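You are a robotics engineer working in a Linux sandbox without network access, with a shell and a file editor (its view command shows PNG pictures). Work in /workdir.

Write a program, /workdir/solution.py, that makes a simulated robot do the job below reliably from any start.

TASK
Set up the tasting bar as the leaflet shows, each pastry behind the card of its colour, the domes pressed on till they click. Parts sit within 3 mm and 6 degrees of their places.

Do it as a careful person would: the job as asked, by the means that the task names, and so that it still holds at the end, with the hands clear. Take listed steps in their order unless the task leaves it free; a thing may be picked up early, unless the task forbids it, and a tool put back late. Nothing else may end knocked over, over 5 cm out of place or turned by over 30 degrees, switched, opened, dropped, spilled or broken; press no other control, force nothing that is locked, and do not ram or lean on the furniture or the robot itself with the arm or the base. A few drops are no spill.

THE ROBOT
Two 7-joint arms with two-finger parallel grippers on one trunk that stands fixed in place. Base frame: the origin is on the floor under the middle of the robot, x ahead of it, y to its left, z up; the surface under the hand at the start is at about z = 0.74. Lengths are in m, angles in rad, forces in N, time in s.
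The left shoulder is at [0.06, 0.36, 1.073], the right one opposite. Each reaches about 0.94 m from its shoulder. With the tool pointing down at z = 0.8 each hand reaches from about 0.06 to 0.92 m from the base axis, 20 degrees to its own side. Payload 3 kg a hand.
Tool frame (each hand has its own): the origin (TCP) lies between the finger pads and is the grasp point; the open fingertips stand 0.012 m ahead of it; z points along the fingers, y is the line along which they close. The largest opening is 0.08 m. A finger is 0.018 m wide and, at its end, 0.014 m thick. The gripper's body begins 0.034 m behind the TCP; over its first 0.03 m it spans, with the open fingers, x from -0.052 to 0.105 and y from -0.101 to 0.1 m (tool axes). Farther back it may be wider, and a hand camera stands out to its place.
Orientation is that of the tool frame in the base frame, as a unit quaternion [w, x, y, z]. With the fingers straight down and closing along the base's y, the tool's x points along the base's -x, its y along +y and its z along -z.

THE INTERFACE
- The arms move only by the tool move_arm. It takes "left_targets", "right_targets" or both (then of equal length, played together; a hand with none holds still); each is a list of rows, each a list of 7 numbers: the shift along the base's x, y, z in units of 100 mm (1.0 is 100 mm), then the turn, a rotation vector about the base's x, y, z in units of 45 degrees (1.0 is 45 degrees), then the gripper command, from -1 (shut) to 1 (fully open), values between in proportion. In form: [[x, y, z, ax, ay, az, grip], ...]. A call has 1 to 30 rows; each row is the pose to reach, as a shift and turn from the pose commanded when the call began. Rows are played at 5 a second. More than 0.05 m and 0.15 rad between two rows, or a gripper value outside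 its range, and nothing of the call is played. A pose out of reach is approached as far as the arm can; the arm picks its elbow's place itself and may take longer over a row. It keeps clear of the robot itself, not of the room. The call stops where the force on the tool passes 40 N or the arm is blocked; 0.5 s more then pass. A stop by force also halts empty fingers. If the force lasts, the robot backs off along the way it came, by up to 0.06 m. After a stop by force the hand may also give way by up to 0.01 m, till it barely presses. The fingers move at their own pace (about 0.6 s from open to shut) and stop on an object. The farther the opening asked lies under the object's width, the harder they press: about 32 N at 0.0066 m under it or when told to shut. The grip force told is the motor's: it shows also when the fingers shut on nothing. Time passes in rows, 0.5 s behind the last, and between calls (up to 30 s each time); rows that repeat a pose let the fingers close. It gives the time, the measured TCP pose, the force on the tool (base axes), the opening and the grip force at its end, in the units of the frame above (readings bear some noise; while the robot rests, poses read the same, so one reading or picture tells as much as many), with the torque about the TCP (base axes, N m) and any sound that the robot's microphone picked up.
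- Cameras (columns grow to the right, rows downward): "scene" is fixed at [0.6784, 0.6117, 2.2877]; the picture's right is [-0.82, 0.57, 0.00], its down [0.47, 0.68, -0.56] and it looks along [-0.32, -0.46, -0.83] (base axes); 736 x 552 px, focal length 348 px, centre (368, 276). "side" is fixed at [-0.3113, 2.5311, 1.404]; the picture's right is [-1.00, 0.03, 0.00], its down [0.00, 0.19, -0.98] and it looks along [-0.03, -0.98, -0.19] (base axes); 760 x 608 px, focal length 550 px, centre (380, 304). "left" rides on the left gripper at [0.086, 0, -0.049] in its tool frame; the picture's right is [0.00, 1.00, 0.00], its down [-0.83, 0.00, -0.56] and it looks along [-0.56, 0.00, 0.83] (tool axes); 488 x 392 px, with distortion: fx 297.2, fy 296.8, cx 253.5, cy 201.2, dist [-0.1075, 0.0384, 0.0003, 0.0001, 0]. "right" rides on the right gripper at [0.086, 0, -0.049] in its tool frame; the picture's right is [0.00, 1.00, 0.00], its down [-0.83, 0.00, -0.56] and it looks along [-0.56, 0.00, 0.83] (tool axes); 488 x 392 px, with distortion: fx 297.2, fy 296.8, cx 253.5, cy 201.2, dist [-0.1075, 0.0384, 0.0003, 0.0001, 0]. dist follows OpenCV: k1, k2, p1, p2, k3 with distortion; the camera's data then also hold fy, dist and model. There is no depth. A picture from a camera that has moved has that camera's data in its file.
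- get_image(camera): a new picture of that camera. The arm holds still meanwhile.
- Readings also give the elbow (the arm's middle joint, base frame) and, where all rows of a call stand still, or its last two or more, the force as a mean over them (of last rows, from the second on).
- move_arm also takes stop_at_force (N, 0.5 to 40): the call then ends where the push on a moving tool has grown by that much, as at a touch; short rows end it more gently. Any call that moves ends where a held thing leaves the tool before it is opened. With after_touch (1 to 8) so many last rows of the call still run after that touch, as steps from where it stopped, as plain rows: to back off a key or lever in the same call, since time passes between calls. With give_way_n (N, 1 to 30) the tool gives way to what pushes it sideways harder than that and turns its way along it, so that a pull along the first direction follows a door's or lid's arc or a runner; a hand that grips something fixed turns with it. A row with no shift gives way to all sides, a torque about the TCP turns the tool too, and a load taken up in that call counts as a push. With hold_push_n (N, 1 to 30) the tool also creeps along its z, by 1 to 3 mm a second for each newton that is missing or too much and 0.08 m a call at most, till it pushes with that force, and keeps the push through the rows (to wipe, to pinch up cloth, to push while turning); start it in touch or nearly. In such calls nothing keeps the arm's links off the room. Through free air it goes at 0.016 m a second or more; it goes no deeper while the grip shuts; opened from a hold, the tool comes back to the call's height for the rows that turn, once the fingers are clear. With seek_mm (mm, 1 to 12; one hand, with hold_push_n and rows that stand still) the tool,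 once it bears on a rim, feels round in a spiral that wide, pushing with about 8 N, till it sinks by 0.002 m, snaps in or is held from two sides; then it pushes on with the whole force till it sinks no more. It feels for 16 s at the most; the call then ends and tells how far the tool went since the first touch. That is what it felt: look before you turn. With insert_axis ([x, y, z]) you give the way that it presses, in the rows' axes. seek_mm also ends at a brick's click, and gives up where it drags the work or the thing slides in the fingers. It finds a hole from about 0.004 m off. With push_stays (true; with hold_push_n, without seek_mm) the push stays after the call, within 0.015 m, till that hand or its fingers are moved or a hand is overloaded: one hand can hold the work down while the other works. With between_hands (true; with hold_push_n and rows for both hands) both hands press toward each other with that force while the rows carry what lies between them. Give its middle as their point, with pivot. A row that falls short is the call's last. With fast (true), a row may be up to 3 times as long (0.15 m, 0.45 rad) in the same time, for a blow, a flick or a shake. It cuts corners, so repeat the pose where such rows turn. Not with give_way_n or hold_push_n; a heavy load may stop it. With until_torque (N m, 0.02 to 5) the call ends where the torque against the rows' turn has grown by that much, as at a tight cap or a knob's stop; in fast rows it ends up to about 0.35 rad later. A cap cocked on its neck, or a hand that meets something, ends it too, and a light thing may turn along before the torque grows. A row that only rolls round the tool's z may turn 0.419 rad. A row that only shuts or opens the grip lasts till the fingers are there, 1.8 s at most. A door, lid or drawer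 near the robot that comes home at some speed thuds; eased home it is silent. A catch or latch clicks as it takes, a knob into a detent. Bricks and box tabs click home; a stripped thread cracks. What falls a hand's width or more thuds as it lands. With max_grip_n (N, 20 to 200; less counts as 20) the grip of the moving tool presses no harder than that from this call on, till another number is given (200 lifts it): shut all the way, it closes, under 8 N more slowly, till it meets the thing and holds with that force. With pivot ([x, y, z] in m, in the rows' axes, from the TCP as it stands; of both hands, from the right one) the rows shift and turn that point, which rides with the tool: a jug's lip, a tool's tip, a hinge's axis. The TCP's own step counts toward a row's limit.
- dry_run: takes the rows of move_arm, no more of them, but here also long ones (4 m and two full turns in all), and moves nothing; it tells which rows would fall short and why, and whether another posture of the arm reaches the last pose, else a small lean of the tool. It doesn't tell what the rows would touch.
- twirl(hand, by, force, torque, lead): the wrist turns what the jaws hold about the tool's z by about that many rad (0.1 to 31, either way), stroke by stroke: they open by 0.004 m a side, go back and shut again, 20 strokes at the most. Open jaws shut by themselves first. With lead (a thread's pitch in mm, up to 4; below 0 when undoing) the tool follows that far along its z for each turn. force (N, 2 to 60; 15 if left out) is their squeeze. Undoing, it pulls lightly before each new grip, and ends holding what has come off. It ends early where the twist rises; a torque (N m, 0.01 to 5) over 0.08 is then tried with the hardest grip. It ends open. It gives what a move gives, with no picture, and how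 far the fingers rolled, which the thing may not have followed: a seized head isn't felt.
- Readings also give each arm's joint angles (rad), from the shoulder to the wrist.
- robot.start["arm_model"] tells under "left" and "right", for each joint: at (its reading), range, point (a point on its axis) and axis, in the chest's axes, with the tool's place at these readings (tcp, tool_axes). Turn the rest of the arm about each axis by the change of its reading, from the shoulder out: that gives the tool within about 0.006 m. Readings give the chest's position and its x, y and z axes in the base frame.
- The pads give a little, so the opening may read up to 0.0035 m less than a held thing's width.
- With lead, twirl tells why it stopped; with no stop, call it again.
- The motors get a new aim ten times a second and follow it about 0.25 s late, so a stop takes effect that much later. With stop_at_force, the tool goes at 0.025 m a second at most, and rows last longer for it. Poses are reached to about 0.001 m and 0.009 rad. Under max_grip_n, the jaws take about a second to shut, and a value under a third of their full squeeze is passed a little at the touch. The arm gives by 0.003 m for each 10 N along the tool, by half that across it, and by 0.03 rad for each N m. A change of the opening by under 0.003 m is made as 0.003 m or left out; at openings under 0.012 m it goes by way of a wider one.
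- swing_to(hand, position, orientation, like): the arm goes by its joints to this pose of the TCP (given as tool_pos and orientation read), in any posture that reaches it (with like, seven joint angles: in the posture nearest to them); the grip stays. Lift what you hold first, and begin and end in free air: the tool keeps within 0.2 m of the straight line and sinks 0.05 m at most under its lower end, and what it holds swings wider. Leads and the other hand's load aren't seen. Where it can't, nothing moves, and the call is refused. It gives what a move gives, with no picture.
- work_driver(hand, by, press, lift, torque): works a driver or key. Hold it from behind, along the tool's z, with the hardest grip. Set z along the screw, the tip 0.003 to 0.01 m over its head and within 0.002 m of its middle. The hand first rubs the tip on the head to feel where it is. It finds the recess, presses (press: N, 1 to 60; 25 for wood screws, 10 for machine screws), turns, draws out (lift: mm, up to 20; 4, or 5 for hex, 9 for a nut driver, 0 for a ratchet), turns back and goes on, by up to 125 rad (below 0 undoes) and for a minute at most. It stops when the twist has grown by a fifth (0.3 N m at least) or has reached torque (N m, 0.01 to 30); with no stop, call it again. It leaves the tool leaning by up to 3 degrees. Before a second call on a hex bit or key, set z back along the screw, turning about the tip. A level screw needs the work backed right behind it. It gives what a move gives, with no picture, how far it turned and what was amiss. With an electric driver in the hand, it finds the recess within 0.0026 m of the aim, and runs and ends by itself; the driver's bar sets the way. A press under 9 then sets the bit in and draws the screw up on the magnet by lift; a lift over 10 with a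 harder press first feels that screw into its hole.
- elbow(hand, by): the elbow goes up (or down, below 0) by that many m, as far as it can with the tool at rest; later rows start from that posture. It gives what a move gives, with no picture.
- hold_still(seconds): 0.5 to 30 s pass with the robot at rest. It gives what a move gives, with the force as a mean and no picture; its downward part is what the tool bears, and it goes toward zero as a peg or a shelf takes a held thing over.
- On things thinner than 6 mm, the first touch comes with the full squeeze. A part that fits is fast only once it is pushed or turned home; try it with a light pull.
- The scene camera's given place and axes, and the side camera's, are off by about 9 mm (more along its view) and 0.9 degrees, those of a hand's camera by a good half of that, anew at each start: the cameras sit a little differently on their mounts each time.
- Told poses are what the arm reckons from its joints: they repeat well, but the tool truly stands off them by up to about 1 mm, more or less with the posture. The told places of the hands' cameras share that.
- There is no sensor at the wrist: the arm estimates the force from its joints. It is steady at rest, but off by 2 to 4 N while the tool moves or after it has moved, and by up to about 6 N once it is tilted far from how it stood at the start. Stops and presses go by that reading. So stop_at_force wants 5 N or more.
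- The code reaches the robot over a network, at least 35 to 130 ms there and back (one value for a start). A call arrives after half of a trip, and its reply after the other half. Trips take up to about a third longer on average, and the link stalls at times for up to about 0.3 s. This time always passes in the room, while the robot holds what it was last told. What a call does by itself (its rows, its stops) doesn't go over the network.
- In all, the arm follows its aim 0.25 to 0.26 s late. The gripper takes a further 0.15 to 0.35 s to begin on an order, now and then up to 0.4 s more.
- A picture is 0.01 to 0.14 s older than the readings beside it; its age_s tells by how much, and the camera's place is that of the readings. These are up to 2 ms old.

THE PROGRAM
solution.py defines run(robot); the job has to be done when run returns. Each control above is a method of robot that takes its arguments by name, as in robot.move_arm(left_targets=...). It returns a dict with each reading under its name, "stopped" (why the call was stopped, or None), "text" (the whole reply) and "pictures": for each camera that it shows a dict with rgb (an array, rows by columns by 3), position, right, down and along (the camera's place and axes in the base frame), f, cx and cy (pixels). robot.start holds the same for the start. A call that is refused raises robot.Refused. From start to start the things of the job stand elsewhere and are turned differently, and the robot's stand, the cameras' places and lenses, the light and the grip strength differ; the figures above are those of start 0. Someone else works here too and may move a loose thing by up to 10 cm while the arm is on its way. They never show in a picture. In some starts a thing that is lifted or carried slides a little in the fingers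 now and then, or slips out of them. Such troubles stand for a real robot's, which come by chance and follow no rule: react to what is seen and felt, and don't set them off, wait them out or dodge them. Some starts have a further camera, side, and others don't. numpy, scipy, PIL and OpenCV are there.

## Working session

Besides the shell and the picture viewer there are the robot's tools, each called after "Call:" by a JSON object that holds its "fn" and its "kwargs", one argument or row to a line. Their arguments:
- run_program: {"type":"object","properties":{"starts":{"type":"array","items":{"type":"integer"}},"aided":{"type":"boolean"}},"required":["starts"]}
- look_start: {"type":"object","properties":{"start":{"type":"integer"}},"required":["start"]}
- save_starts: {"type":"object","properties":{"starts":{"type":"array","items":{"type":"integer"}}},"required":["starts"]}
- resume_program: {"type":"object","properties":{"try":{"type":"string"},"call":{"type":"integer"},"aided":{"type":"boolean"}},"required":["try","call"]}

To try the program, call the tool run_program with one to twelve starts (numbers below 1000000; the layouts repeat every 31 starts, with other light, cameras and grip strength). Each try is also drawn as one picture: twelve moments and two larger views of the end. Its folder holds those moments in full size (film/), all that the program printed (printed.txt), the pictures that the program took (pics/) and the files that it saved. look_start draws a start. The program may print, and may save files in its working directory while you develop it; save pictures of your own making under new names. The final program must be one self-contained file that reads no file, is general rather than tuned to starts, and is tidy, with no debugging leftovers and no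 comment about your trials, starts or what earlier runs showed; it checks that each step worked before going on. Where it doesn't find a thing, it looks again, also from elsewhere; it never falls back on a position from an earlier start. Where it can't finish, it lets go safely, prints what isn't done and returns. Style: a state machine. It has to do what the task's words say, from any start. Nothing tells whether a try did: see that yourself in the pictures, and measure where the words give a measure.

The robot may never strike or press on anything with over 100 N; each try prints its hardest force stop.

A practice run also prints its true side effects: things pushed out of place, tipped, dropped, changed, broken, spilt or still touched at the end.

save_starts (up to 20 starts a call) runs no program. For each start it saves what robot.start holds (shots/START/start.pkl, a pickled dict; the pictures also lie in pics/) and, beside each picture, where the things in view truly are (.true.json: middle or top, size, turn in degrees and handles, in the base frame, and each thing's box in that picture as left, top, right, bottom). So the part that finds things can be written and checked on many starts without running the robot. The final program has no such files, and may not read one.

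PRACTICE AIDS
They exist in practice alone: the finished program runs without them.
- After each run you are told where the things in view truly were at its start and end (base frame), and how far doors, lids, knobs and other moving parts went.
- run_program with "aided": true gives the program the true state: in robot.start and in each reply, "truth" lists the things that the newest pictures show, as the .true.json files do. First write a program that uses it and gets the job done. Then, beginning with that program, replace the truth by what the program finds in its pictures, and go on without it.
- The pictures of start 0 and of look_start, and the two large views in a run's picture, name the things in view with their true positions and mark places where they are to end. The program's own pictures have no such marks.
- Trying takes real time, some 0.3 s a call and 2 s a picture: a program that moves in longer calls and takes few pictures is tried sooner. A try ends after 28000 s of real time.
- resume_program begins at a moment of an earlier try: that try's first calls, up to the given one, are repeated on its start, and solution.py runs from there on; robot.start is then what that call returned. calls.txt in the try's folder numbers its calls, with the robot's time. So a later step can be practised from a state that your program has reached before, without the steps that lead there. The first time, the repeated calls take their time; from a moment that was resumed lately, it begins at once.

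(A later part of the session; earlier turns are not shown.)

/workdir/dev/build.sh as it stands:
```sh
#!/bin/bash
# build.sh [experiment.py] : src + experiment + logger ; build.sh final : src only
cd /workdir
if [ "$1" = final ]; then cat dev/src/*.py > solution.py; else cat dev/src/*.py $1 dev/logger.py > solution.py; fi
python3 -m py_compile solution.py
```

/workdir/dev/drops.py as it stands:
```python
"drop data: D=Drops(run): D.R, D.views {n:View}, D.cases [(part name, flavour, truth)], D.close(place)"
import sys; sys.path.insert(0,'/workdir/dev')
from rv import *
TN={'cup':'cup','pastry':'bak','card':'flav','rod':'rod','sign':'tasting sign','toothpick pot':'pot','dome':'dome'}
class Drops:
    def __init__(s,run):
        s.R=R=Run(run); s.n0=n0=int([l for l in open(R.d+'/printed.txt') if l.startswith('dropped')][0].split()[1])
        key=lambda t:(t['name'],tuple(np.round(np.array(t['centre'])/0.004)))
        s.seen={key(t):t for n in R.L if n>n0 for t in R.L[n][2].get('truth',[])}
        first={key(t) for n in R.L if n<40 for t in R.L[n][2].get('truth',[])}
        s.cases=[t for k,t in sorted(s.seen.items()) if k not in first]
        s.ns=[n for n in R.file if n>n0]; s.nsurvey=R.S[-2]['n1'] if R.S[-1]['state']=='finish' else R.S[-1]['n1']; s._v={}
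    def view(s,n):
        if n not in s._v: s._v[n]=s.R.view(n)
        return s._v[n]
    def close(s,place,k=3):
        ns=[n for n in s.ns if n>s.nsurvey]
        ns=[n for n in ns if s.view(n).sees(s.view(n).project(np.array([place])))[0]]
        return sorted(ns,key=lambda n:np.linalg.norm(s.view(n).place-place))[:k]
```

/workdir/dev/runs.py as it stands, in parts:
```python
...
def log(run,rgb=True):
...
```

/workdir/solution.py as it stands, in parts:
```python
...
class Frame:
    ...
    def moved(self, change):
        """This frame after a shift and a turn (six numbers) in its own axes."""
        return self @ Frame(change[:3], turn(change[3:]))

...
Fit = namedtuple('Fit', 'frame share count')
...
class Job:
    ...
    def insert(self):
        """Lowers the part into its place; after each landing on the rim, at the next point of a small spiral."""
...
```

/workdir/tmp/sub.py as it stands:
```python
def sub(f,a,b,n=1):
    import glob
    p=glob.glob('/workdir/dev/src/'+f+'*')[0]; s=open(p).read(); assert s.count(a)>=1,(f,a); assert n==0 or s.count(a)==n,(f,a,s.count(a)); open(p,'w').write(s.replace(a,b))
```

```bash
cd /workdir && cp -r dev/src dev/src_v5 && cat dev/t_first.py | head -20 && (python3 dev/t_first.py 026_start1 026_start23 026_start4 031_start2 > tmp/o1.txt 2>&1 & python3 dev/t_first.py 027_start0 027_start6 031_start7 031_start10 > tmp/o2.txt 2>&1; wait); cat tmp/o1.txt tmp/o2.txt; dev/build.sh dev/none.py
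```

```text
"first survey again, against the logged frames; also the weakest true and the strongest false merit"
import sys,time; sys.path.insert(0,'/workdir/dev')
from drops import *
for run in sys.argv[1:]:
    R=Run(run); n1=R.S[0]['n1']
    try: views=[R.view(n) for n in R.file if n<=n1]
    except Exception as e: print(run,'no pics'); continue
    old=R.scene(n1,True); sc=Scene(); sc.board,sc.leaflet=old.board,old.leaflet; o=[]
    c0=Scene.candidates
    def c1(self,part,*a):
        f=c0(self,part,*a); ok=[any(str(q)==str(part) and q.frame and apart(q.frame.origin,x.origin)<.005 for q in old.parts) for m,x in f]
        t=min([m for (m,x),k in zip(f,ok) if k] or [0]); w=max([m for (m,x),k in zip(f,ok) if not k] or [0])
        if t<.55 or w>.25: o.append('%s %.2f/%.2f'%(str(part)[:8],t,w))
        return f
    Scene.candidates=c1; sc.find_missing(views,False); Scene.candidates=c0
    print(run,[str(p) for p in sc.parts if not p.frame or not any(str(q)==str(p) and q.frame and apart(q.frame.origin,p.frame.origin)<.003 for q in old.parts)],'; '.join(o),flush=True)
026_start1 [] sign 0.73/0.36; cup 0.52/0.11; green pa 0.40/0.00; yellow p 0.50/0.00; purple p 0.54/0.00; green ca 0.87/0.29; brown ca 0.69/0.27
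026_start23 [] sign 0.54/0.18; cup 0.38/0.06; green ca 0.89/0.35; brown ca 0.83/0.31
026_start4 [] sign 0.54/0.18; cup 0.51/0.07; purple p 0.52/0.00; green ca 0.88/0.29; purple c 0.89/0.26
031_start2 [] toothpic 0.50/0.12; rod 0.66/0.37; green ca 0.90/0.31; purple c 0.87/0.34
027_start0 [] sign 0.68/0.25; green ca 0.87/0.29; yellow c 0.70/0.31; brown ca 0.83/0.33
027_start6 [] sign 0.74/0.28; cup 0.50/0.08
031_start7 [] sign 0.51/0.17; toothpic 0.53/0.10; yellow p 0.49/0.00; green ca 0.88/0.27; purple c 0.87/0.26
031_start10 [] toothpic 0.43/0.13; cup 0.48/0.06; rod 0.62/0.37
```

Call:
{"fn": "run_program", "kwargs": {
  "starts": [45,46,47,48,49,51],
  "aided": true
}}

```text
start 45: the program crashed; ended at 59 s after 49 calls; force stops 0; side effects: none; picture: runs/032_start45/film.png
truly, at the start (base frame, m): tasting board middle [0.642, 0.154, 0.755], turned -91.0 degrees; sample cup middle [0.645, 0.484, 0.75], turned -150.0 degrees; green bakpia pastry middle [0.793, 0.362, 0.756], turned 85.0 degrees; green flavour card middle [0.778, -0.065, 0.768], turned -89.0 degrees; sample cup middle [0.367, 0.223, 0.75], turned 61.0 degrees; yellow bakpia pastry middle [0.803, 0.482, 0.756], turned 85.0 degrees; yellow flavour card middle [0.78, -0.225, 0.768], turned -89.0 degrees; sample cup middle [0.807, 0.603, 0.75], turned -142.0 degrees; purple bakpia pastry middle [0.789, 0.302, 0.756], turned 85.0 degrees; purple flavour card middle [0.776, 0.015, 0.768], turned -89.0 degrees; sample cup middle [0.379, 0.498, 0.75], turned 3.0 degrees; brown bakpia pastry middle [0.798, 0.422, 0.756], turned 85.0 degrees; brown flavour card middle [0.779, -0.145, 0.768], turned -89.0 degrees; sign rod middle [0.778, 0.172, 0.813], turned 90.0 degrees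; sign rod middle [0.777, 0.102, 0.813], turned 90.0 degrees; tasting sign middle [0.513, 0.15, 0.762], turned -104.0 degrees
truly, at the end (base frame, m): tasting board middle [0.642, 0.154, 0.755], turned -91.0 degrees; sample cup middle [0.645, 0.484, 0.75], turned -150.0 degrees; green bakpia pastry middle [0.793, 0.362, 0.756], turned 85.0 degrees; green flavour card middle [0.778, -0.065, 0.768], turned -89.0 degrees; sample cup middle [0.367, 0.223, 0.75], turned 61.0 degrees; yellow bakpia pastry middle [0.803, 0.482, 0.756], turned 85.0 degrees; yellow flavour card middle [0.78, -0.225, 0.768], turned -89.0 degrees; sample cup middle [0.807, 0.603, 0.75], turned -142.0 degrees; purple bakpia pastry middle [0.789, 0.302, 0.756], turned 85.0 degrees; purple flavour card middle [0.776, 0.015, 0.768], turned -89.0 degrees; sample cup middle [0.379, 0.498, 0.75], turned 3.0 degrees; brown bakpia pastry middle [0.798, 0.422, 0.756], turned 85.0 degrees; brown flavour card middle [0.779, -0.145, 0.768], turned -89.0 degrees; sign rod middle [0.778, 0.172, 0.813], turned 90.0 degrees; sign rod middle [0.777, 0.102, 0.813], turned 90.0 degrees; tasting sign middle [0.513, 0.15, 0.762], turned -104.0 degrees
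Traceback (most recent call last):
  File "solution.py", line 2244, in run
    _run(LOG)
    ~~~~^^^^^
  File "solution.py", line 2191, in run
    Job(robot).run()
    ~~~~~~~~~~~~~~^^
  File "solution.py", line 1817, in run
    state = getattr(self, state.name.lower())()
  File "solution.py", line 2213, in g
    n=LOG.n; notes.clear(); r=f(self); p=self.plan
                              ~^^^^^^
  File "solution.py", line 1977, in survey
    self.find_board()
    ~~~~~~~~~~~~~~~^^
  File "solution.py", line 1867, in find_board
    fits = [calibrate(views, coarse) for views in own_views] if coarse else []
            ~~~~~~~~~^^^^^^^^^^^^^^^
  File "solution.py", line 2237, in cb2
    f=cb(views,coarse); notes.append('Rcal(%.2f %d)'%(f.share,f.count)); return f
  File "solution.py", line 697, in calibrate
    return Fit(coarse.moved(unknowns[6:]), count / (sum(match.seen for match in matches) + 3 * pads.seen), count)
TypeError: Fit.__new__() missing 1 required positional argument: 'seen'

start 46: the program crashed; ended at 56 s after 48 calls; force stops 0; side effects: none; picture: runs/032_start46/film.png
truly, at the start (base frame, m): tasting board middle [0.643, -0.032, 0.755], turned -91.0 degrees; sample cup middle [0.515, 0.213, 0.75], turned 22.0 degrees; green bakpia pastry middle [0.812, 0.186, 0.756], turned 90.0 degrees; green flavour card middle [0.78, -0.24, 0.768], turned -90.0 degrees; sample cup middle [0.502, 0.334, 0.75], turned 58.0 degrees; yellow bakpia pastry middle [0.811, 0.306, 0.756], turned 90.0 degrees; yellow flavour card middle [0.78, -0.4, 0.768], turned -90.0 degrees; sample cup middle [0.604, 0.282, 0.75], turned 117.0 degrees; purple bakpia pastry middle [0.813, 0.126, 0.756], turned 90.0 degrees; purple flavour card middle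 [0.78, -0.16, 0.768], turned -90.0 degrees; sample cup middle [0.712, 0.386, 0.75], turned 27.0 degrees; brown bakpia pastry middle [0.812, 0.246, 0.756], turned 90.0 degrees; brown flavour card middle [0.78, -0.32, 0.768], turned -90.0 degrees; sign rod middle [0.791, 0.007, 0.813], turned 73.0 degrees; sign rod middle [0.77, -0.06, 0.813], turned 73.0 degrees; tasting sign middle [0.446, 0.03, 0.762], turned 38.0 degrees
truly, at the end (base frame, m): tasting board middle [0.643, -0.032, 0.755], turned -91.0 degrees; sample cup middle [0.515, 0.213, 0.75], turned 22.0 degrees; green bakpia pastry middle [0.812, 0.186, 0.756], turned 90.0 degrees; green flavour card middle [0.78, -0.24, 0.768], turned -90.0 degrees; sample cup middle [0.502, 0.334, 0.75], turned 58.0 degrees; yellow bakpia pastry middle [0.811, 0.306, 0.756], turned 90.0 degrees; yellow flavour card middle [0.78, -0.4, 0.768], turned -90.0 degrees; sample cup middle [0.604, 0.282, 0.75], turned 117.0 degrees; purple bakpia pastry middle [0.813, 0.126, 0.756], turned 90.0 degrees; purple flavour card middle [0.78, -0.16, 0.768], turned -90.0 degrees; sample cup middle [0.712, 0.386, 0.75], turned 27.0 degrees; brown bakpia pastry middle [0.812, 0.246, 0.756], turned 90.0 degrees; brown flavour card middle [0.78, -0.32, 0.768], turned -90.0 degrees; sign rod middle [0.791, 0.007, 0.813], turned 73.0 degrees; sign rod middle [0.77, -0.06, 0.813], turned 73.0 degrees; tasting sign middle [0.446, 0.03, 0.762], turned 38.0 degrees
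Traceback (most recent call last):
  File "solution.py", line 2244, in run
    _run(LOG)
    ~~~~^^^^^
  File "solution.py", line 2191, in run
    Job(robot).run()
    ~~~~~~~~~~~~~~^^
  File "solution.py", line 1817, in run
    state = getattr(self, state.name.lower())()
  File "solution.py", line 2213, in g
    n=LOG.n; notes.clear(); r=f(self); p=self.plan
                              ~^^^^^^
  File "solution.py", line 1977, in survey
    self.find_board()
    ~~~~~~~~~~~~~~~^^
  File "solution.py", line 1867, in find_board
    fits = [calibrate(views, coarse) for views in own_views] if coarse else []
            ~~~~~~~~~^^^^^^^^^^^^^^^
  File "solution.py", line 2237, in cb2
    f=cb(views,coarse); notes.append('Rcal(%.2f %d)'%(f.share,f.count)); return f
  File "solution.py", line 697, in calibrate
    return Fit(coarse.moved(unknowns[6:]), count / (sum(match.seen for match in matches) + 3 * pads.seen), count)
TypeError: Fit.__new__() missing 1 required positional argument: 'seen'

start 47: the program crashed; ended at 58 s after 49 calls; force stops 0; side effects: none; picture: runs/032_start47/film.png
truly, at the start (base frame, m): tasting board middle [0.686, 0.013, 0.755], turned -91.0 degrees; sample cup middle [0.549, 0.275, 0.75], turned -90.0 degrees; green bakpia pastry middle [0.844, 0.209, 0.756], turned 101.0 degrees; green flavour card middle [0.851, -0.214, 0.768], turned -88.0 degrees; sample cup middle [0.562, 0.397, 0.75], turned -76.0 degrees; yellow bakpia pastry middle [0.821, 0.327, 0.756], turned 101.0 degrees; yellow flavour card middle [0.856, -0.374, 0.768], turned -88.0 degrees; sample cup middle [0.666, 0.303, 0.75], turned 118.0 degrees; purple bakpia pastry middle [0.855, 0.15, 0.756], turned 101.0 degrees; purple flavour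 card middle [0.848, -0.135, 0.768], turned -88.0 degrees; sample cup middle [0.706, 0.449, 0.75], turned 2.0 degrees; brown bakpia pastry middle [0.832, 0.268, 0.756], turned 101.0 degrees; brown flavour card middle [0.853, -0.294, 0.768], turned -88.0 degrees; sign rod middle [0.834, 0.049, 0.813], turned 82.0 degrees; sign rod middle [0.824, -0.02, 0.813], turned 82.0 degrees; tasting sign middle [0.479, -0.047, 0.762], turned 39.0 degrees
truly, at the end (base frame, m): tasting board middle [0.686, 0.013, 0.755], turned -91.0 degrees; sample cup middle [0.549, 0.275, 0.75], turned -90.0 degrees; green bakpia pastry middle [0.844, 0.209, 0.756], turned 101.0 degrees; green flavour card middle [0.851, -0.214, 0.768], turned -88.0 degrees; sample cup middle [0.562, 0.397, 0.75], turned -76.0 degrees; yellow bakpia pastry middle [0.821, 0.327, 0.756], turned 101.0 degrees; yellow flavour card middle [0.856, -0.374, 0.768], turned -88.0 degrees; sample cup middle [0.666, 0.303, 0.75], turned 118.0 degrees; purple bakpia pastry middle [0.855, 0.15, 0.756], turned 101.0 degrees; purple flavour card middle [0.848, -0.135, 0.768], turned -88.0 degrees; sample cup middle [0.706, 0.449, 0.75], turned 2.0 degrees; brown bakpia pastry middle [0.832, 0.268, 0.756], turned 101.0 degrees; brown flavour card middle [0.853, -0.294, 0.768], turned -88.0 degrees; sign rod middle [0.834, 0.049, 0.813], turned 82.0 degrees; sign rod middle [0.824, -0.02, 0.813], turned 82.0 degrees; tasting sign middle [0.479, -0.047, 0.762], turned 39.0 degrees
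Traceback (most recent call last):
  File "solution.py", line 2244, in run
    _run(LOG)
    ~~~~^^^^^
  File "solution.py", line 2191, in run
    Job(robot).run()
    ~~~~~~~~~~~~~~^^
  File "solution.py", line 1817, in run
    state = getattr(self, state.name.lower())()
  File "solution.py", line 2213, in g
    n=LOG.n; notes.clear(); r=f(self); p=self.plan
                              ~^^^^^^
  File "solution.py", line 1977, in survey
    self.find_board()
    ~~~~~~~~~~~~~~~^^
  File "solution.py", line 1867, in find_board
    fits = [calibrate(views, coarse) for views in own_views] if coarse else []
            ~~~~~~~~~^^^^^^^^^^^^^^^
  File "solution.py", line 2237, in cb2
    f=cb(views,coarse); notes.append('Rcal(%.2f %d)'%(f.share,f.count)); return f
  File "solution.py", line 697, in calibrate
    return Fit(coarse.moved(unknowns[6:]), count / (sum(match.seen for match in matches) + 3 * pads.seen), count)
TypeError: Fit.__new__() missing 1 required positional argument: 'seen'

start 48: the program crashed; ended at 61 s after 49 calls; force stops 0; side effects: none; picture: runs/032_start48/film.png
truly, at the start (base frame, m): tasting board middle [0.6, 0.036, 0.755], turned -94.0 degrees; sample cup middle [0.489, 0.324, 0.75], turned 129.0 degrees; green bakpia pastry middle [0.83, 0.265, 0.756], turned 86.0 degrees; green flavour card middle [0.769, -0.129, 0.768], turned -83.0 degrees; sample cup middle [0.645, 0.497, 0.75], turned 155.0 degrees; yellow bakpia pastry middle [0.839, 0.385, 0.756], turned 86.0 degrees; yellow flavour card middle [0.787, -0.287, 0.768], turned -83.0 degrees; sample cup middle [0.719, 0.326, 0.75], turned 101.0 degrees; purple bakpia pastry middle [0.825, 0.205, 0.756], turned 86.0 degrees; purple flavour card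 middle [0.759, -0.049, 0.768], turned -83.0 degrees; sample cup middle [0.515, 0.421, 0.75], turned -94.0 degrees; brown bakpia pastry middle [0.834, 0.325, 0.756], turned 86.0 degrees; brown flavour card middle [0.778, -0.208, 0.768], turned -83.0 degrees; sign rod middle [0.766, 0.109, 0.813], turned 97.0 degrees; sign rod middle [0.775, 0.04, 0.813], turned 97.0 degrees; tasting sign middle [0.427, 0.14, 0.762], turned -101.0 degrees
truly, at the end (base frame, m): tasting board middle [0.6, 0.036, 0.755], turned -94.0 degrees; sample cup middle [0.489, 0.324, 0.75], turned 129.0 degrees; green bakpia pastry middle [0.83, 0.265, 0.756], turned 86.0 degrees; green flavour card middle [0.769, -0.129, 0.768], turned -83.0 degrees; sample cup middle [0.645, 0.497, 0.75], turned 155.0 degrees; yellow bakpia pastry middle [0.839, 0.385, 0.756], turned 86.0 degrees; yellow flavour card middle [0.787, -0.287, 0.768], turned -83.0 degrees; sample cup middle [0.719, 0.326, 0.75], turned 101.0 degrees; purple bakpia pastry middle [0.825, 0.205, 0.756], turned 86.0 degrees; purple flavour card middle [0.759, -0.049, 0.768], turned -83.0 degrees; sample cup middle [0.515, 0.421, 0.75], turned -94.0 degrees; brown bakpia pastry middle [0.834, 0.325, 0.756], turned 86.0 degrees; brown flavour card middle [0.778, -0.208, 0.768], turned -83.0 degrees; sign rod middle [0.766, 0.109, 0.813], turned 97.0 degrees; sign rod middle [0.775, 0.04, 0.813], turned 97.0 degrees; tasting sign middle [0.427, 0.14, 0.762], turned -101.0 degrees
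Traceback (most recent call last):
  File "solution.py", line 2244, in run
    _run(LOG)
    ~~~~^^^^^
  File "solution.py", line 2191, in run
    Job(robot).run()
    ~~~~~~~~~~~~~~^^
  File "solution.py", line 1817, in run
    state = getattr(self, state.name.lower())()
  File "solution.py", line 2213, in g
    n=LOG.n; notes.clear(); r=f(self); p=self.plan
                              ~^^^^^^
  File "solution.py", line 1977, in survey
    self.find_board()
    ~~~~~~~~~~~~~~~^^
  File "solution.py", line 1867, in find_board
    fits = [calibrate(views, coarse) for views in own_views] if coarse else []
            ~~~~~~~~~^^^^^^^^^^^^^^^
  File "solution.py", line 2237, in cb2
    f=cb(views,coarse); notes.append('Rcal(%.2f %d)'%(f.share,f.count)); return f
  File "solution.py", line 697, in calibrate
    return Fit(coarse.moved(unknowns[6:]), count / (sum(match.seen for match in matches) + 3 * pads.seen), count)
TypeError: Fit.__new__() missing 1 required positional argument: 'seen'

start 49: the program crashed; ended at 58 s after 48 calls; force stops 0; side effects: none; picture: runs/032_start49/film.png
truly, at the start (base frame, m): tasting board middle [0.681, -0.121, 0.755], turned -94.0 degrees; sample cup middle [0.604, 0.162, 0.75], turned -52.0 degrees; green bakpia pastry middle [0.829, 0.096, 0.756], turned 91.0 degrees; green flavour card middle [0.818, -0.298, 0.768], turned -86.0 degrees; sample cup middle [0.476, 0.247, 0.75], turned -65.0 degrees; yellow bakpia pastry middle [0.827, 0.216, 0.756], turned 91.0 degrees; yellow flavour card middle [0.829, -0.457, 0.768], turned -86.0 degrees; sample cup middle [0.638, 0.416, 0.75], turned 171.0 degrees; purple bakpia pastry middle [0.83, 0.036, 0.756], turned 91.0 degrees; purple flavour card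 middle [0.812, -0.218, 0.768], turned -86.0 degrees; sample cup middle [0.58, 0.24, 0.75], turned -88.0 degrees; brown bakpia pastry middle [0.828, 0.156, 0.756], turned 91.0 degrees; brown flavour card middle [0.823, -0.378, 0.768], turned -86.0 degrees; sign rod middle [0.83, -0.058, 0.813], turned 79.0 degrees; sign rod middle [0.816, -0.126, 0.813], turned 79.0 degrees; tasting sign middle [0.418, -0.106, 0.762], turned -125.0 degrees
truly, at the end (base frame, m): tasting board middle [0.681, -0.121, 0.755], turned -94.0 degrees; sample cup middle [0.604, 0.162, 0.75], turned -52.0 degrees; green bakpia pastry middle [0.829, 0.096, 0.756], turned 91.0 degrees; green flavour card middle [0.818, -0.298, 0.768], turned -86.0 degrees; sample cup middle [0.476, 0.247, 0.75], turned -65.0 degrees; yellow bakpia pastry middle [0.827, 0.216, 0.756], turned 91.0 degrees; sample cup middle [0.638, 0.416, 0.75], turned 171.0 degrees; purple bakpia pastry middle [0.83, 0.036, 0.756], turned 91.0 degrees; purple flavour card middle [0.812, -0.218, 0.768], turned -86.0 degrees; sample cup middle [0.58, 0.24, 0.75], turned -88.0 degrees; brown bakpia pastry middle [0.828, 0.156, 0.756], turned 91.0 degrees; brown flavour card middle [0.823, -0.378, 0.768], turned -86.0 degrees; sign rod middle [0.83, -0.058, 0.813], turned 79.0 degrees; sign rod middle [0.816, -0.126, 0.813], turned 79.0 degrees; tasting sign middle [0.418, -0.106, 0.762], turned -125.0 degrees; toothpick pot middle [0.513, -0.247, 0.772], turned -61.0 degrees
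Traceback (most recent call last):
  File "solution.py", line 2244, in run
    _run(LOG)
    ~~~~^^^^^
  File "solution.py", line 2191, in run
    Job(robot).run()
    ~~~~~~~~~~~~~~^^
  File "solution.py", line 1817, in run
    state = getattr(self, state.name.lower())()
  File "solution.py", line 2213, in g
    n=LOG.n; notes.clear(); r=f(self); p=self.plan
                              ~^^^^^^
  File "solution.py", line 1977, in survey
    self.find_board()
    ~~~~~~~~~~~~~~~^^
  File "solution.py", line 1867, in find_board
    fits = [calibrate(views, coarse) for views in own_views] if coarse else []
            ~~~~~~~~~^^^^^^^^^^^^^^^
  File "solution.py", line 2237, in cb2
    f=cb(views,coarse); notes.append('Rcal(%.2f %d)'%(f.share,f.count)); return f
  File "solution.py", line 697, in calibrate
    return Fit(coarse.moved(unknowns[6:]), count / (sum(match.seen for match in matches) + 3 * pads.seen), count)
TypeError: Fit.__new__() missing 1 required positional argument: 'seen'

start 51: the program crashed; ended at 58 s after 49 calls; force stops 0; side effects: none; picture: runs/032_start51/film.png
truly, at the start (base frame, m): tasting board middle [0.627, 0.025, 0.755], turned -91.0 degrees; sample cup middle [0.391, 0.364, 0.75], turned -135.0 degrees; green bakpia pastry middle [0.771, 0.224, 0.756], turned 91.0 degrees; green flavour card middle [0.77, -0.201, 0.768], turned -88.0 degrees; sample cup middle [0.394, 0.183, 0.75], turned 81.0 degrees; yellow bakpia pastry middle [0.77, 0.344, 0.756], turned 91.0 degrees; yellow flavour card middle [0.775, -0.361, 0.768], turned -88.0 degrees; sample cup middle [0.902, 0.272, 0.75], turned 58.0 degrees; purple bakpia pastry middle [0.772, 0.164, 0.756], turned 91.0 degrees; purple flavour card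 middle [0.768, -0.121, 0.768], turned -88.0 degrees; sample cup middle [0.605, 0.396, 0.75], turned 7.0 degrees; brown bakpia pastry middle [0.771, 0.284, 0.756], turned 91.0 degrees; brown flavour card middle [0.773, -0.281, 0.768], turned -88.0 degrees; sign rod middle [0.812, 0.074, 0.813], turned 100.0 degrees; sign rod middle [0.825, 0.005, 0.813], turned 100.0 degrees; tasting sign middle [0.415, 0.052, 0.762], turned -39.0 degrees
truly, at the end (base frame, m): tasting board middle [0.627, 0.025, 0.755], turned -91.0 degrees; sample cup middle [0.391, 0.364, 0.75], turned -135.0 degrees; green bakpia pastry middle [0.771, 0.224, 0.756], turned 91.0 degrees; green flavour card middle [0.77, -0.201, 0.768], turned -88.0 degrees; sample cup middle [0.394, 0.183, 0.75], turned 81.0 degrees; yellow bakpia pastry middle [0.77, 0.344, 0.756], turned 91.0 degrees; yellow flavour card middle [0.775, -0.361, 0.768], turned -88.0 degrees; sample cup middle [0.902, 0.272, 0.75], turned 58.0 degrees; purple bakpia pastry middle [0.772, 0.164, 0.756], turned 91.0 degrees; purple flavour card middle [0.768, -0.121, 0.768], turned -88.0 degrees; sample cup middle [0.605, 0.396, 0.75], turned 7.0 degrees; brown bakpia pastry middle [0.771, 0.284, 0.756], turned 91.0 degrees; brown flavour card middle [0.773, -0.281, 0.768], turned -88.0 degrees; sign rod middle [0.812, 0.074, 0.813], turned 100.0 degrees; sign rod middle [0.825, 0.005, 0.813], turned 100.0 degrees; tasting sign middle [0.415, 0.052, 0.762], turned -39.0 degrees
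Traceback (most recent call last):
  File "solution.py", line 2244, in run
    _run(LOG)
    ~~~~^^^^^
  File "solution.py", line 2191, in run
    Job(robot).run()
    ~~~~~~~~~~~~~~^^
  File "solution.py", line 1817, in run
    state = getattr(self, state.name.lower())()
  File "solution.py", line 2213, in g
    n=LOG.n; notes.clear(); r=f(self); p=self.plan
                              ~^^^^^^
  File "solution.py", line 1977, in survey
    self.find_board()
    ~~~~~~~~~~~~~~~^^
  File "solution.py", line 1867, in find_board
    fits = [calibrate(views, coarse) for views in own_views] if coarse else []
            ~~~~~~~~~^^^^^^^^^^^^^^^
  File "solution.py", line 2237, in cb2
    f=cb(views,coarse); notes.append('Rcal(%.2f %d)'%(f.share,f.count)); return f
  File "solution.py", line 697, in calibrate
    return Fit(coarse.moved(unknowns[6:]), count / (sum(match.seen for match in matches) + 3 * pads.seen), count)
TypeError: Fit.__new__() missing 1 required positional argument: 'seen'
```

```bash
cd /workdir && grep -n "Fit(" dev/src/* dev/logger.py | cut -c1-200; cat dev/logger.py; sed -n '/^def calibrate/,$p' dev/src/20_board.py; python3 -m pyflakes --version 2>&1 | head -1
```

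```text
dev/src/15_edges.py:114:    return Fit(about.moved(change) @ held, count / max(1, seen), count, seen)
dev/src/20_board.py:112:    return Fit(coarse.moved(unknowns[6:]), count / (sum(match.seen for match in matches) + 3 * pads.seen), count)
dev/src/30_scene.py:155:            return Fit(frame, 0.0, 0, 0)


import pickle as _pk
class _Logged:
    def __init__(s,robot):
        s._r=robot; s.start=robot.start; s.Refused=robot.Refused; s._f=open('log.pkl','wb'); s.n=0; s._put('start',{},robot.start); s.t=0
    def _put(s,name,kw,r):
        r=dict(r); r['pictures']={c:{k:v for k,v in p.items() if k!='rgb'} for c,p in r.get('pictures',{}).items()}
        s.t=r.get('t',getattr(s,'t',0))
        _pk.dump((s.n,name,kw,r),s._f); s._f.flush()
    def __getattr__(s,name):
        def f(**kw):
            r=getattr(s._r,name)(**kw); s.n+=1; s._put(name,kw,r); return r
        return f
_run=run
def run(robot):
    global LOG,measure_held
    LOG=_Logged(robot); tr=open('trace.txt','w'); notes=[]; mm=lambda v:','.join('%.1f'%(x*1e3) for x in v); fr=open('scenes.pkl','wb')
    def wrapped(name):
        f=getattr(Job,name)
        def g(self):
            n=LOG.n; notes.clear(); r=f(self); p=self.plan
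            if name=='choose' and p: notes.append('cost %.0f yaw %.0f>%.0f pitch %.0f %s'%(p.cost,p.pick[3]/DEG,p.place[3]/DEG,p.pick[4]/DEG,type(p.seat).__name__))
            if name=='survey': notes[:]=[x for x in notes if x.startswith('R')]+['missing '+','.join(str(q) for q in self.scene.parts if not q.frame)]
            print(n,'%.0f'%LOG.t,name,'>',r.name,str(self.part).replace(' ','_'),self.arm and self.arm.name[0],*notes,file=tr,flush=True)
            F=lambda f:f and (f.origin,f.axes); sc=self.scene
            _pk.dump(dict(n0=n,n1=LOG.n,state=name,next=r.name,part=self.part and sc.parts.index(self.part),board=F(sc.board),leaflet=F(sc.leaflet),held=F(self.held),goal=self.goal,
                     seat=sc.seats.index(self.seat) if self.seat in sc.seats else None,parts=[(F(q.frame),q.seat and sc.seats.index(q.seat)) for q in sc.parts],
                     cams={a.name:a.camera and (F(a.camera.seat),a.camera.correction,a.camera.table_tint) for a in self.arms}),fr); fr.flush()
            return r
        setattr(Job,name,g)
    if 'Job' in globals():
        for st in State:
            if st.name!='DONE': wrapped(st.name.lower())
        mb,mh,ms,cb,lo,fa=Scene.measure_board,measure_held,Scene.measure,globals()['calibrate'],Arm.lower,Job.fail
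        def mb2(self,view,board,seat,load):
            f=mb(self,view,board,seat,load); notes.append('B(%s %.2f %d)'%(mm(self.board.local(f.frame(seat.frame.origin))[:2]-seat.frame.origin[:2]),f.share,f.count)); return f
        def mh2(view,part,held,*a):
            f=mh(view,part,held,*a); lv=upright(view.tool.origin,tool_pose(view.tool,0)[3]); o=view.tool@held; rv=cv2.Rodrigues(lv.axes.T@f.frame.axes@o.axes.T@lv.axes)[0][:,0]/DEG
            notes.append('H(%s p%.1f y%.1f %.2f %d)'%(mm((lv.local(f.frame.origin)-lv.local(o.origin))[::2]),rv[1],rv[2],f.share,f.count)); return f
        def ms2(self,part,views,frame,*a,**k):
            f=ms(self,part,views,frame,*a,**k)
            if len(views)==1 and f.share>.3 or part.seat: notes.append('%s(%s %.2f %d)'%('R'+part.name[:2] if part.seat else 'M',mm((f.frame.origin-frame.origin)[:2]),f.share,f.count))
            return f
        def cb2(views,coarse):
            f=cb(views,coarse); notes.append('Rcal(%.2f %d)'%(f.share,f.count)); return f
        def lo2(self,goal,force,step=0.004):
            h=lo(self,goal,force,step)
            if h>.0012: notes.append('left%.1f'%(h*1e3))
            return h
        def fa2(self,what): notes.append('!!'+what); return fa(self,what)
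        Scene.measure_board,measure_held,Scene.measure,Arm.lower,Job.fail=mb2,mh2,ms2,lo2,fa2; globals()['calibrate']=cb2
    _run(LOG)
def calibrate(views, coarse):
    """Corrects one camera's seat from its finger pads and the board. Returns the fit of the board."""
    camera, first = views[0].camera, views[0]
    mean = np.mean([view.colour for view in views], axis=0)
    unknowns = np.r_[camera.correction, np.zeros(6)]
    slack = np.array([0.02, 0.02, 0.02, 0.03, 0.03, 0.03, 0.05, 0.05, 0.02, 0, 0, 0.1])
    for reach in (10, 5, 3, 2):
        board, shape = coarse.moved(unknowns[6:]), board_rim if reach > 3 else board_outline
        pads = Match(first, pad_outline(first.opening), first.tool, max(3, reach * 0.6), mean)
        matches = [Match(view, shape(board.local(view.place)), board, reach) for view in views]

        def misses(trial):
            for view in views:
                view.correct(trial[:6])
            trial_board = coarse.moved(trial[6:])
            return np.concatenate([match.misses(trial_board) for match in matches] + [pads.misses(first.tool)] * 3)

        unknowns = solve(misses, unknowns, slack, reach)
        count = int(np.sum(np.abs(misses(unknowns)) < 1.0))
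        camera.correction = unknowns[:6]
        for view in views:
            view.update()
    return Fit(coarse.moved(unknowns[6:]), count / (sum(match.seen for match in matches) + 3 * pads.seen), count)
python3.13: No module named pyflakes
```

```bash
cd /workdir && cat > tmp/e1.py <<'E'
import sys; sys.path.insert(0,'/workdir/tmp')
from sub import sub
sub('20','''    return Fit(coarse.moved(unknowns[6:]), count / (sum(match.seen for match in matches) + 3 * pads.seen), count)
''','''    seen = sum(match.seen for match in matches) + 3 * pads.seen
    return Fit(coarse.moved(unknowns[6:]), count / max(1, seen), count, seen)
''')
E
python3 tmp/e1.py; dev/build.sh dev/none.py
cat > dev/smoke.py <<'E'
"smoke.py RUN [calls]: replays a logged run's replies to solution.py while the calls match; catches crashes before a batch"
import sys,runpy,os; sys.path.insert(0,'/workdir/dev')
from runs import *
run=sys.argv[1]; most=int(sys.argv[2]) if sys.argv[2:] else 10**6; L=list(log(run,False))
fs=iter(sorted([f for f in glob.glob(f'/workdir/runs/{run}/pics/*.png') if not os.path.basename(f).startswith('000')],key=lambda f:int(os.path.basename(f).split('_')[0])))
class End(BaseException): pass
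class Rb:
    start=L[0][3]; i=0
    class Refused(Exception): pass
    def __getattr__(s,name):
        def f(**kw):
            Rb.i+=1
            if Rb.i>=min(most,len(L)): raise End('end')
            n,nm,k,r=L[Rb.i]
            if nm!=name or k.get('camera')!=kw.get('camera'): raise End(f'call {n}: {name} instead of {nm}')
            if nm=='get_image': r['pictures'][k['camera']]['rgb']=cv2.imread(next(fs))[:,:,::-1].copy()
            return r
        return f
os.makedirs('/workdir/tmp/smoke',exist_ok=True); os.chdir('/workdir/tmp/smoke')
try: runpy.run_path('/workdir/solution.py')['run'](Rb()); print('returned after',Rb.i)
except End as e: print(e,Rb.i)
print(' '.join(sorted({l.split()[2] for l in open('trace.txt')})))
E
time python3 dev/smoke.py 031_start2 200
```

```text
call 64: dry_run instead of move_arm 64
approach choose grasp survey
real	0m14.380s
user	0m22.206s
sys	0m0.520s
```

```bash
cd /workdir && python3 dev/smoke.py 031_start7 300; python3 dev/smoke.py 031_start10 300; tail -3 tmp/smoke/trace.txt | cut -c1-200
```

```text
call 186: dry_run instead of move_arm 186
aim approach carry check choose grasp insert release survey
cup: not where it was
call 293: dry_run instead of move_arm 293
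aim approach carry centre check choose grasp insert release survey
280 367 choose > APPROACH yellow_pastry l cost 5 yaw -110>-107 pitch 0 Seat
280 372 approach > GRASP yellow_pastry l M(0.0,-0.6 0.95 95)
284 382 grasp > CARRY yellow_pastry l M(0.4,-0.2 0.85 85) H(0.0,-1.6 p0.0 y0.0 0.81 71)
```

Call:
{"fn": "run_program", "kwargs": {
  "starts": [45,46,47,48,49,51],
  "aided": true
}}

```text
start 45: the program ran to its end; ended at 909 s after 657 calls; force stops 0; side effects: none; picture: runs/033_start45/film.png
truly, at the start (base frame, m): tasting board middle [0.642, 0.154, 0.755], turned -91.0 degrees; sample cup middle [0.645, 0.484, 0.75], turned -150.0 degrees; green bakpia pastry middle [0.793, 0.362, 0.756], turned 85.0 degrees; green flavour card middle [0.778, -0.065, 0.768], turned -89.0 degrees; sample cup middle [0.367, 0.223, 0.75], turned 61.0 degrees; yellow bakpia pastry middle [0.803, 0.482, 0.756], turned 85.0 degrees; yellow flavour card middle [0.78, -0.225, 0.768], turned -89.0 degrees; sample cup middle [0.807, 0.603, 0.75], turned -142.0 degrees; purple bakpia pastry middle [0.789, 0.302, 0.756], turned 85.0 degrees; purple flavour card middle [0.776, 0.015, 0.768], turned -89.0 degrees; sample cup middle [0.379, 0.498, 0.75], turned 3.0 degrees; brown bakpia pastry middle [0.798, 0.422, 0.756], turned 85.0 degrees; brown flavour card middle [0.779, -0.145, 0.768], turned -89.0 degrees; sign rod middle [0.778, 0.172, 0.813], turned 90.0 degrees; sign rod middle [0.777, 0.102, 0.813], turned 90.0 degrees; tasting sign middle [0.513, 0.15, 0.762], turned -104.0 degrees
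truly, at the end (base frame, m): tasting board middle [0.642, 0.154, 0.755], turned -91.0 degrees; sample cup middle [0.645, 0.298, 0.772], turned -152.0 degrees; green bakpia pastry middle [0.645, 0.299, 0.779], turned 82.0 degrees; green flavour card middle [0.594, 0.3, 0.776], turned -91.0 degrees; sample cup middle [0.644, 0.221, 0.772], turned 59.0 degrees; yellow bakpia pastry middle [0.646, 0.222, 0.779], turned 84.0 degrees; yellow flavour card middle [0.591, 0.222, 0.776], turned -91.0 degrees; sample cup middle [0.641, 0.064, 0.772], turned -144.0 degrees; purple bakpia pastry middle [0.642, 0.143, 0.779], turned 83.0 degrees; purple flavour card middle [0.591, 0.144, 0.776], turned -92.0 degrees; sample cup middle [0.642, 0.142, 0.772], turned 1.0 degrees; brown bakpia pastry middle [0.641, 0.065, 0.779], turned 81.0 degrees; brown flavour card middle [0.588, 0.066, 0.776], turned -91.0 degrees; sign rod middle [0.699, 0.253, 0.82], turned 88.0 degrees; sign rod middle [0.695, 0.053, 0.819], turned 91.0 degrees; tasting sign middle [0.696, 0.152, 0.893], turned -91.0 degrees

start 46: the program ran to its end; ended at 901 s after 665 calls; force stops 0; side effects: none; picture: runs/033_start46/film.png
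truly, at the start (base frame, m): tasting board middle [0.643, -0.032, 0.755], turned -91.0 degrees; sample cup middle [0.515, 0.213, 0.75], turned 22.0 degrees; green bakpia pastry middle [0.812, 0.186, 0.756], turned 90.0 degrees; green flavour card middle [0.78, -0.24, 0.768], turned -90.0 degrees; sample cup middle [0.502, 0.334, 0.75], turned 58.0 degrees; yellow bakpia pastry middle [0.811, 0.306, 0.756], turned 90.0 degrees; yellow flavour card middle [0.78, -0.4, 0.768], turned -90.0 degrees; sample cup middle [0.604, 0.282, 0.75], turned 117.0 degrees; purple bakpia pastry middle [0.813, 0.126, 0.756], turned 90.0 degrees; purple flavour card middle [0.78, -0.16, 0.768], turned -90.0 degrees; sample cup middle [0.712, 0.386, 0.75], turned 27.0 degrees; brown bakpia pastry middle [0.812, 0.246, 0.756], turned 90.0 degrees; brown flavour card middle [0.78, -0.32, 0.768], turned -90.0 degrees; sign rod middle [0.791, 0.007, 0.813], turned 73.0 degrees; sign rod middle [0.77, -0.06, 0.813], turned 73.0 degrees; tasting sign middle [0.446, 0.03, 0.762], turned 38.0 degrees
truly, at the end (base frame, m): tasting board middle [0.643, -0.032, 0.755], turned -91.0 degrees; sample cup middle [0.647, 0.114, 0.772], turned 21.0 degrees; green bakpia pastry middle [0.646, 0.113, 0.779], turned 84.0 degrees; green flavour card middle [0.594, 0.115, 0.776], turned -91.0 degrees; sample cup middle [0.641, -0.12, 0.772], turned 65.0 degrees; yellow bakpia pastry middle [0.645, 0.036, 0.779], turned 87.0 degrees; yellow flavour card middle [0.591, 0.037, 0.776], turned -91.0 degrees; sample cup middle [0.645, 0.035, 0.772], turned 115.0 degrees; purple bakpia pastry middle [0.644, -0.042, 0.779], turned 90.0 degrees; purple flavour card middle [0.59, -0.041, 0.776], turned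 -91.0 degrees; sample cup middle [0.643, -0.042, 0.772], turned 26.0 degrees; brown bakpia pastry middle [0.642, -0.12, 0.779], turned 92.0 degrees; brown flavour card middle [0.59, -0.119, 0.776], turned -91.0 degrees; sign rod middle [0.696, -0.133, 0.819], turned 72.0 degrees; sign rod middle [0.7, 0.067, 0.819], turned 71.0 degrees; tasting sign middle [0.697, -0.034, 0.892], turned 89.0 degrees

start 47: the program ran to its end; ended at 1135 s after 805 calls; force stops 0; side effects: none; picture: runs/033_start47/film.png
truly, at the start (base frame, m): tasting board middle [0.686, 0.013, 0.755], turned -91.0 degrees; sample cup middle [0.549, 0.275, 0.75], turned -90.0 degrees; green bakpia pastry middle [0.844, 0.209, 0.756], turned 101.0 degrees; green flavour card middle [0.851, -0.214, 0.768], turned -88.0 degrees; sample cup middle [0.562, 0.397, 0.75], turned -76.0 degrees; yellow bakpia pastry middle [0.821, 0.327, 0.756], turned 101.0 degrees; yellow flavour card middle [0.856, -0.374, 0.768], turned -88.0 degrees; sample cup middle [0.666, 0.303, 0.75], turned 118.0 degrees; purple bakpia pastry middle [0.855, 0.15, 0.756], turned 101.0 degrees; purple flavour card middle [0.848, -0.135, 0.768], turned -88.0 degrees; sample cup middle [0.706, 0.449, 0.75], turned 2.0 degrees; brown bakpia pastry middle [0.832, 0.268, 0.756], turned 101.0 degrees; brown flavour card middle [0.853, -0.294, 0.768], turned -88.0 degrees; sign rod middle [0.834, 0.049, 0.813], turned 82.0 degrees; sign rod middle [0.824, -0.02, 0.813], turned 82.0 degrees; tasting sign middle [0.479, -0.047, 0.762], turned 39.0 degrees
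truly, at the end (base frame, m): tasting board middle [0.686, 0.013, 0.755], turned -91.0 degrees; sample cup middle [0.687, 0.08, 0.772], turned -91.0 degrees; green bakpia pastry middle [0.688, 0.156, 0.779], turned 101.0 degrees; green flavour card middle [0.635, 0.158, 0.776], turned -91.0 degrees; sample cup middle [0.686, 0.002, 0.772], turned -77.0 degrees; yellow bakpia pastry middle [0.688, 0.08, 0.779], turned 101.0 degrees; yellow flavour card middle [0.634, 0.08, 0.776], turned 89.0 degrees; sample cup middle [0.688, 0.157, 0.772], turned 118.0 degrees; purple bakpia pastry middle [0.687, 0.003, 0.779], turned 104.0 degrees; purple flavour card middle [0.634, 0.002, 0.776], turned -91.0 degrees; sample cup middle [0.685, -0.076, 0.772], turned 3.0 degrees; brown bakpia pastry middle [0.686, -0.076, 0.779], turned 104.0 degrees; brown flavour card middle [0.632, -0.075, 0.776], turned -91.0 degrees; sign rod middle [0.742, 0.112, 0.819], turned 80.0 degrees; sign rod middle [0.739, -0.088, 0.82], turned 82.0 degrees; tasting sign middle [0.741, 0.011, 0.893], turned -91.0 degrees
yellow card: slipped out
sign: slipped out

start 48: the program ran to its end; ended at 878 s after 618 calls; force stops 0; side effects: none; picture: runs/033_start48/film.png
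truly, at the start (base frame, m): tasting board middle [0.6, 0.036, 0.755], turned -94.0 degrees; sample cup middle [0.489, 0.324, 0.75], turned 129.0 degrees; green bakpia pastry middle [0.83, 0.265, 0.756], turned 86.0 degrees; green flavour card middle [0.769, -0.129, 0.768], turned -83.0 degrees; sample cup middle [0.645, 0.497, 0.75], turned 155.0 degrees; yellow bakpia pastry middle [0.839, 0.385, 0.756], turned 86.0 degrees; yellow flavour card middle [0.787, -0.287, 0.768], turned -83.0 degrees; sample cup middle [0.719, 0.326, 0.75], turned 101.0 degrees; purple bakpia pastry middle [0.825, 0.205, 0.756], turned 86.0 degrees; purple flavour card middle [0.759, -0.049, 0.768], turned -83.0 degrees; sample cup middle [0.515, 0.421, 0.75], turned -94.0 degrees; brown bakpia pastry middle [0.834, 0.325, 0.756], turned 86.0 degrees; brown flavour card middle [0.778, -0.208, 0.768], turned -83.0 degrees; sign rod middle [0.766, 0.109, 0.813], turned 97.0 degrees; sign rod middle [0.775, 0.04, 0.813], turned 97.0 degrees; tasting sign middle [0.427, 0.14, 0.762], turned -101.0 degrees
truly, at the end (base frame, m): tasting board middle [0.6, 0.036, 0.755], turned -94.0 degrees; sample cup middle [0.605, 0.103, 0.772], turned 125.0 degrees; green bakpia pastry middle [0.609, 0.18, 0.779], turned 80.0 degrees; green flavour card middle [0.558, 0.184, 0.776], turned -94.0 degrees; sample cup middle [0.6, 0.024, 0.772], turned 153.0 degrees; yellow bakpia pastry middle [0.605, 0.104, 0.779], turned 80.0 degrees; yellow flavour card middle [0.552, 0.106, 0.776], turned -94.0 degrees; sample cup middle [0.61, 0.181, 0.772], turned 97.0 degrees; purple bakpia pastry middle [0.6, 0.025, 0.779], turned 82.0 degrees; purple flavour card middle [0.546, 0.029, 0.776], turned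 -94.0 degrees; sample cup middle [0.594, -0.053, 0.772], turned -98.0 degrees; brown bakpia pastry middle [0.595, -0.054, 0.779], turned 82.0 degrees; brown flavour card middle [0.542, -0.05, 0.776], turned -94.0 degrees; sign rod middle [0.648, -0.067, 0.819], turned 94.0 degrees; sign rod middle [0.661, 0.132, 0.82], turned 93.0 degrees; tasting sign middle [0.654, 0.032, 0.893], turned -94.0 degrees

start 49: the program ran to its end; ended at 1119 s after 798 calls; force stops 0; side effects: none; picture: runs/033_start49/film.png
truly, at the start (base frame, m): tasting board middle [0.681, -0.121, 0.755], turned -94.0 degrees; sample cup middle [0.604, 0.162, 0.75], turned -52.0 degrees; green bakpia pastry middle [0.829, 0.096, 0.756], turned 91.0 degrees; green flavour card middle [0.818, -0.298, 0.768], turned -86.0 degrees; sample cup middle [0.476, 0.247, 0.75], turned -65.0 degrees; yellow bakpia pastry middle [0.827, 0.216, 0.756], turned 91.0 degrees; yellow flavour card middle [0.829, -0.457, 0.768], turned -86.0 degrees; sample cup middle [0.638, 0.416, 0.75], turned 171.0 degrees; purple bakpia pastry middle [0.83, 0.036, 0.756], turned 91.0 degrees; purple flavour card middle [0.812, -0.218, 0.768], turned -86.0 degrees; sample cup middle [0.58, 0.24, 0.75], turned -88.0 degrees; brown bakpia pastry middle [0.828, 0.156, 0.756], turned 91.0 degrees; brown flavour card middle [0.823, -0.378, 0.768], turned -86.0 degrees; sign rod middle [0.83, -0.058, 0.813], turned 79.0 degrees; sign rod middle [0.816, -0.126, 0.813], turned 79.0 degrees; tasting sign middle [0.418, -0.106, 0.762], turned -125.0 degrees
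truly, at the end (base frame, m): tasting board middle [0.68, -0.121, 0.755], turned -94.0 degrees; sample cup middle [0.691, 0.024, 0.772], turned -57.0 degrees; green bakpia pastry middle [0.691, 0.025, 0.779], turned 87.0 degrees; green flavour card middle [0.639, 0.027, 0.776], turned -94.0 degrees; sample cup middle [0.681, -0.132, 0.772], turned -69.0 degrees; yellow bakpia pastry middle [0.687, -0.054, 0.779], turned 87.0 degrees; yellow flavour card middle [0.634, -0.051, 0.776], turned -94.0 degrees; sample cup middle [0.674, -0.21, 0.772], turned 178.0 degrees; purple bakpia pastry middle [0.681, -0.132, 0.779], turned 88.0 degrees; purple flavour card middle [0.627, -0.128, 0.776], turned -94.0 degrees; sample cup middle [0.685, -0.054, 0.772], turned -90.0 degrees; brown bakpia pastry middle [0.673, -0.209, 0.779], turned 76.0 degrees; brown flavour card middle [0.623, -0.206, 0.776], turned -94.0 degrees; sign rod middle [0.728, -0.225, 0.82], turned 74.0 degrees; sign rod middle [0.743, -0.025, 0.82], turned 74.0 degrees; tasting sign middle [0.735, -0.125, 0.893], turned -94.0 degrees
purple pastry: not where it was
purple pastry: slipped out

start 51: the program ran to its end; ended at 1281 s after 971 calls; force stops 0; side effects: none; picture: runs/033_start51/film.png
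truly, at the start (base frame, m): tasting board middle [0.627, 0.025, 0.755], turned -91.0 degrees; sample cup middle [0.391, 0.364, 0.75], turned -135.0 degrees; green bakpia pastry middle [0.771, 0.224, 0.756], turned 91.0 degrees; green flavour card middle [0.77, -0.201, 0.768], turned -88.0 degrees; sample cup middle [0.394, 0.183, 0.75], turned 81.0 degrees; yellow bakpia pastry middle [0.77, 0.344, 0.756], turned 91.0 degrees; yellow flavour card middle [0.775, -0.361, 0.768], turned -88.0 degrees; sample cup middle [0.902, 0.272, 0.75], turned 58.0 degrees; purple bakpia pastry middle [0.772, 0.164, 0.756], turned 91.0 degrees; purple flavour card middle [0.768, -0.121, 0.768], turned -88.0 degrees; sample cup middle [0.605, 0.396, 0.75], turned 7.0 degrees; brown bakpia pastry middle [0.771, 0.284, 0.756], turned 91.0 degrees; brown flavour card middle [0.773, -0.281, 0.768], turned -88.0 degrees; sign rod middle [0.812, 0.074, 0.813], turned 100.0 degrees; sign rod middle [0.825, 0.005, 0.813], turned 100.0 degrees; tasting sign middle [0.415, 0.052, 0.762], turned -39.0 degrees
truly, at the end (base frame, m): tasting board middle [0.627, 0.025, 0.755], turned -91.0 degrees; sample cup middle [0.628, 0.014, 0.772], turned -131.0 degrees; green bakpia pastry middle [0.631, 0.17, 0.779], turned 89.0 degrees; green flavour card middle [0.578, 0.172, 0.776], turned -91.0 degrees; sample cup middle [0.63, 0.092, 0.772], turned 80.0 degrees; yellow bakpia pastry middle [0.63, 0.092, 0.779], turned 94.0 degrees; yellow flavour card middle [0.577, 0.094, 0.776], turned -91.0 degrees; sample cup middle [0.626, -0.063, 0.772], turned 54.0 degrees; purple bakpia pastry middle [0.629, 0.016, 0.779], turned 91.0 degrees; purple flavour card middle [0.576, 0.015, 0.776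], turned -91.0 degrees; sample cup middle [0.632, 0.17, 0.772], turned 9.0 degrees; brown bakpia pastry middle [0.627, -0.062, 0.779], turned 85.0 degrees; brown flavour card middle [0.573, -0.063, 0.776], turned -91.0 degrees; sign rod middle [0.684, 0.124, 0.819], turned 98.0 degrees; sign rod middle [0.68, -0.076, 0.819], turned 99.0 degrees; tasting sign middle [0.682, 0.023, 0.892], turned -91.0 degrees
cup: slipped out
yellow pastry: slipped out
dome: not where it was
dome: slipped out
```

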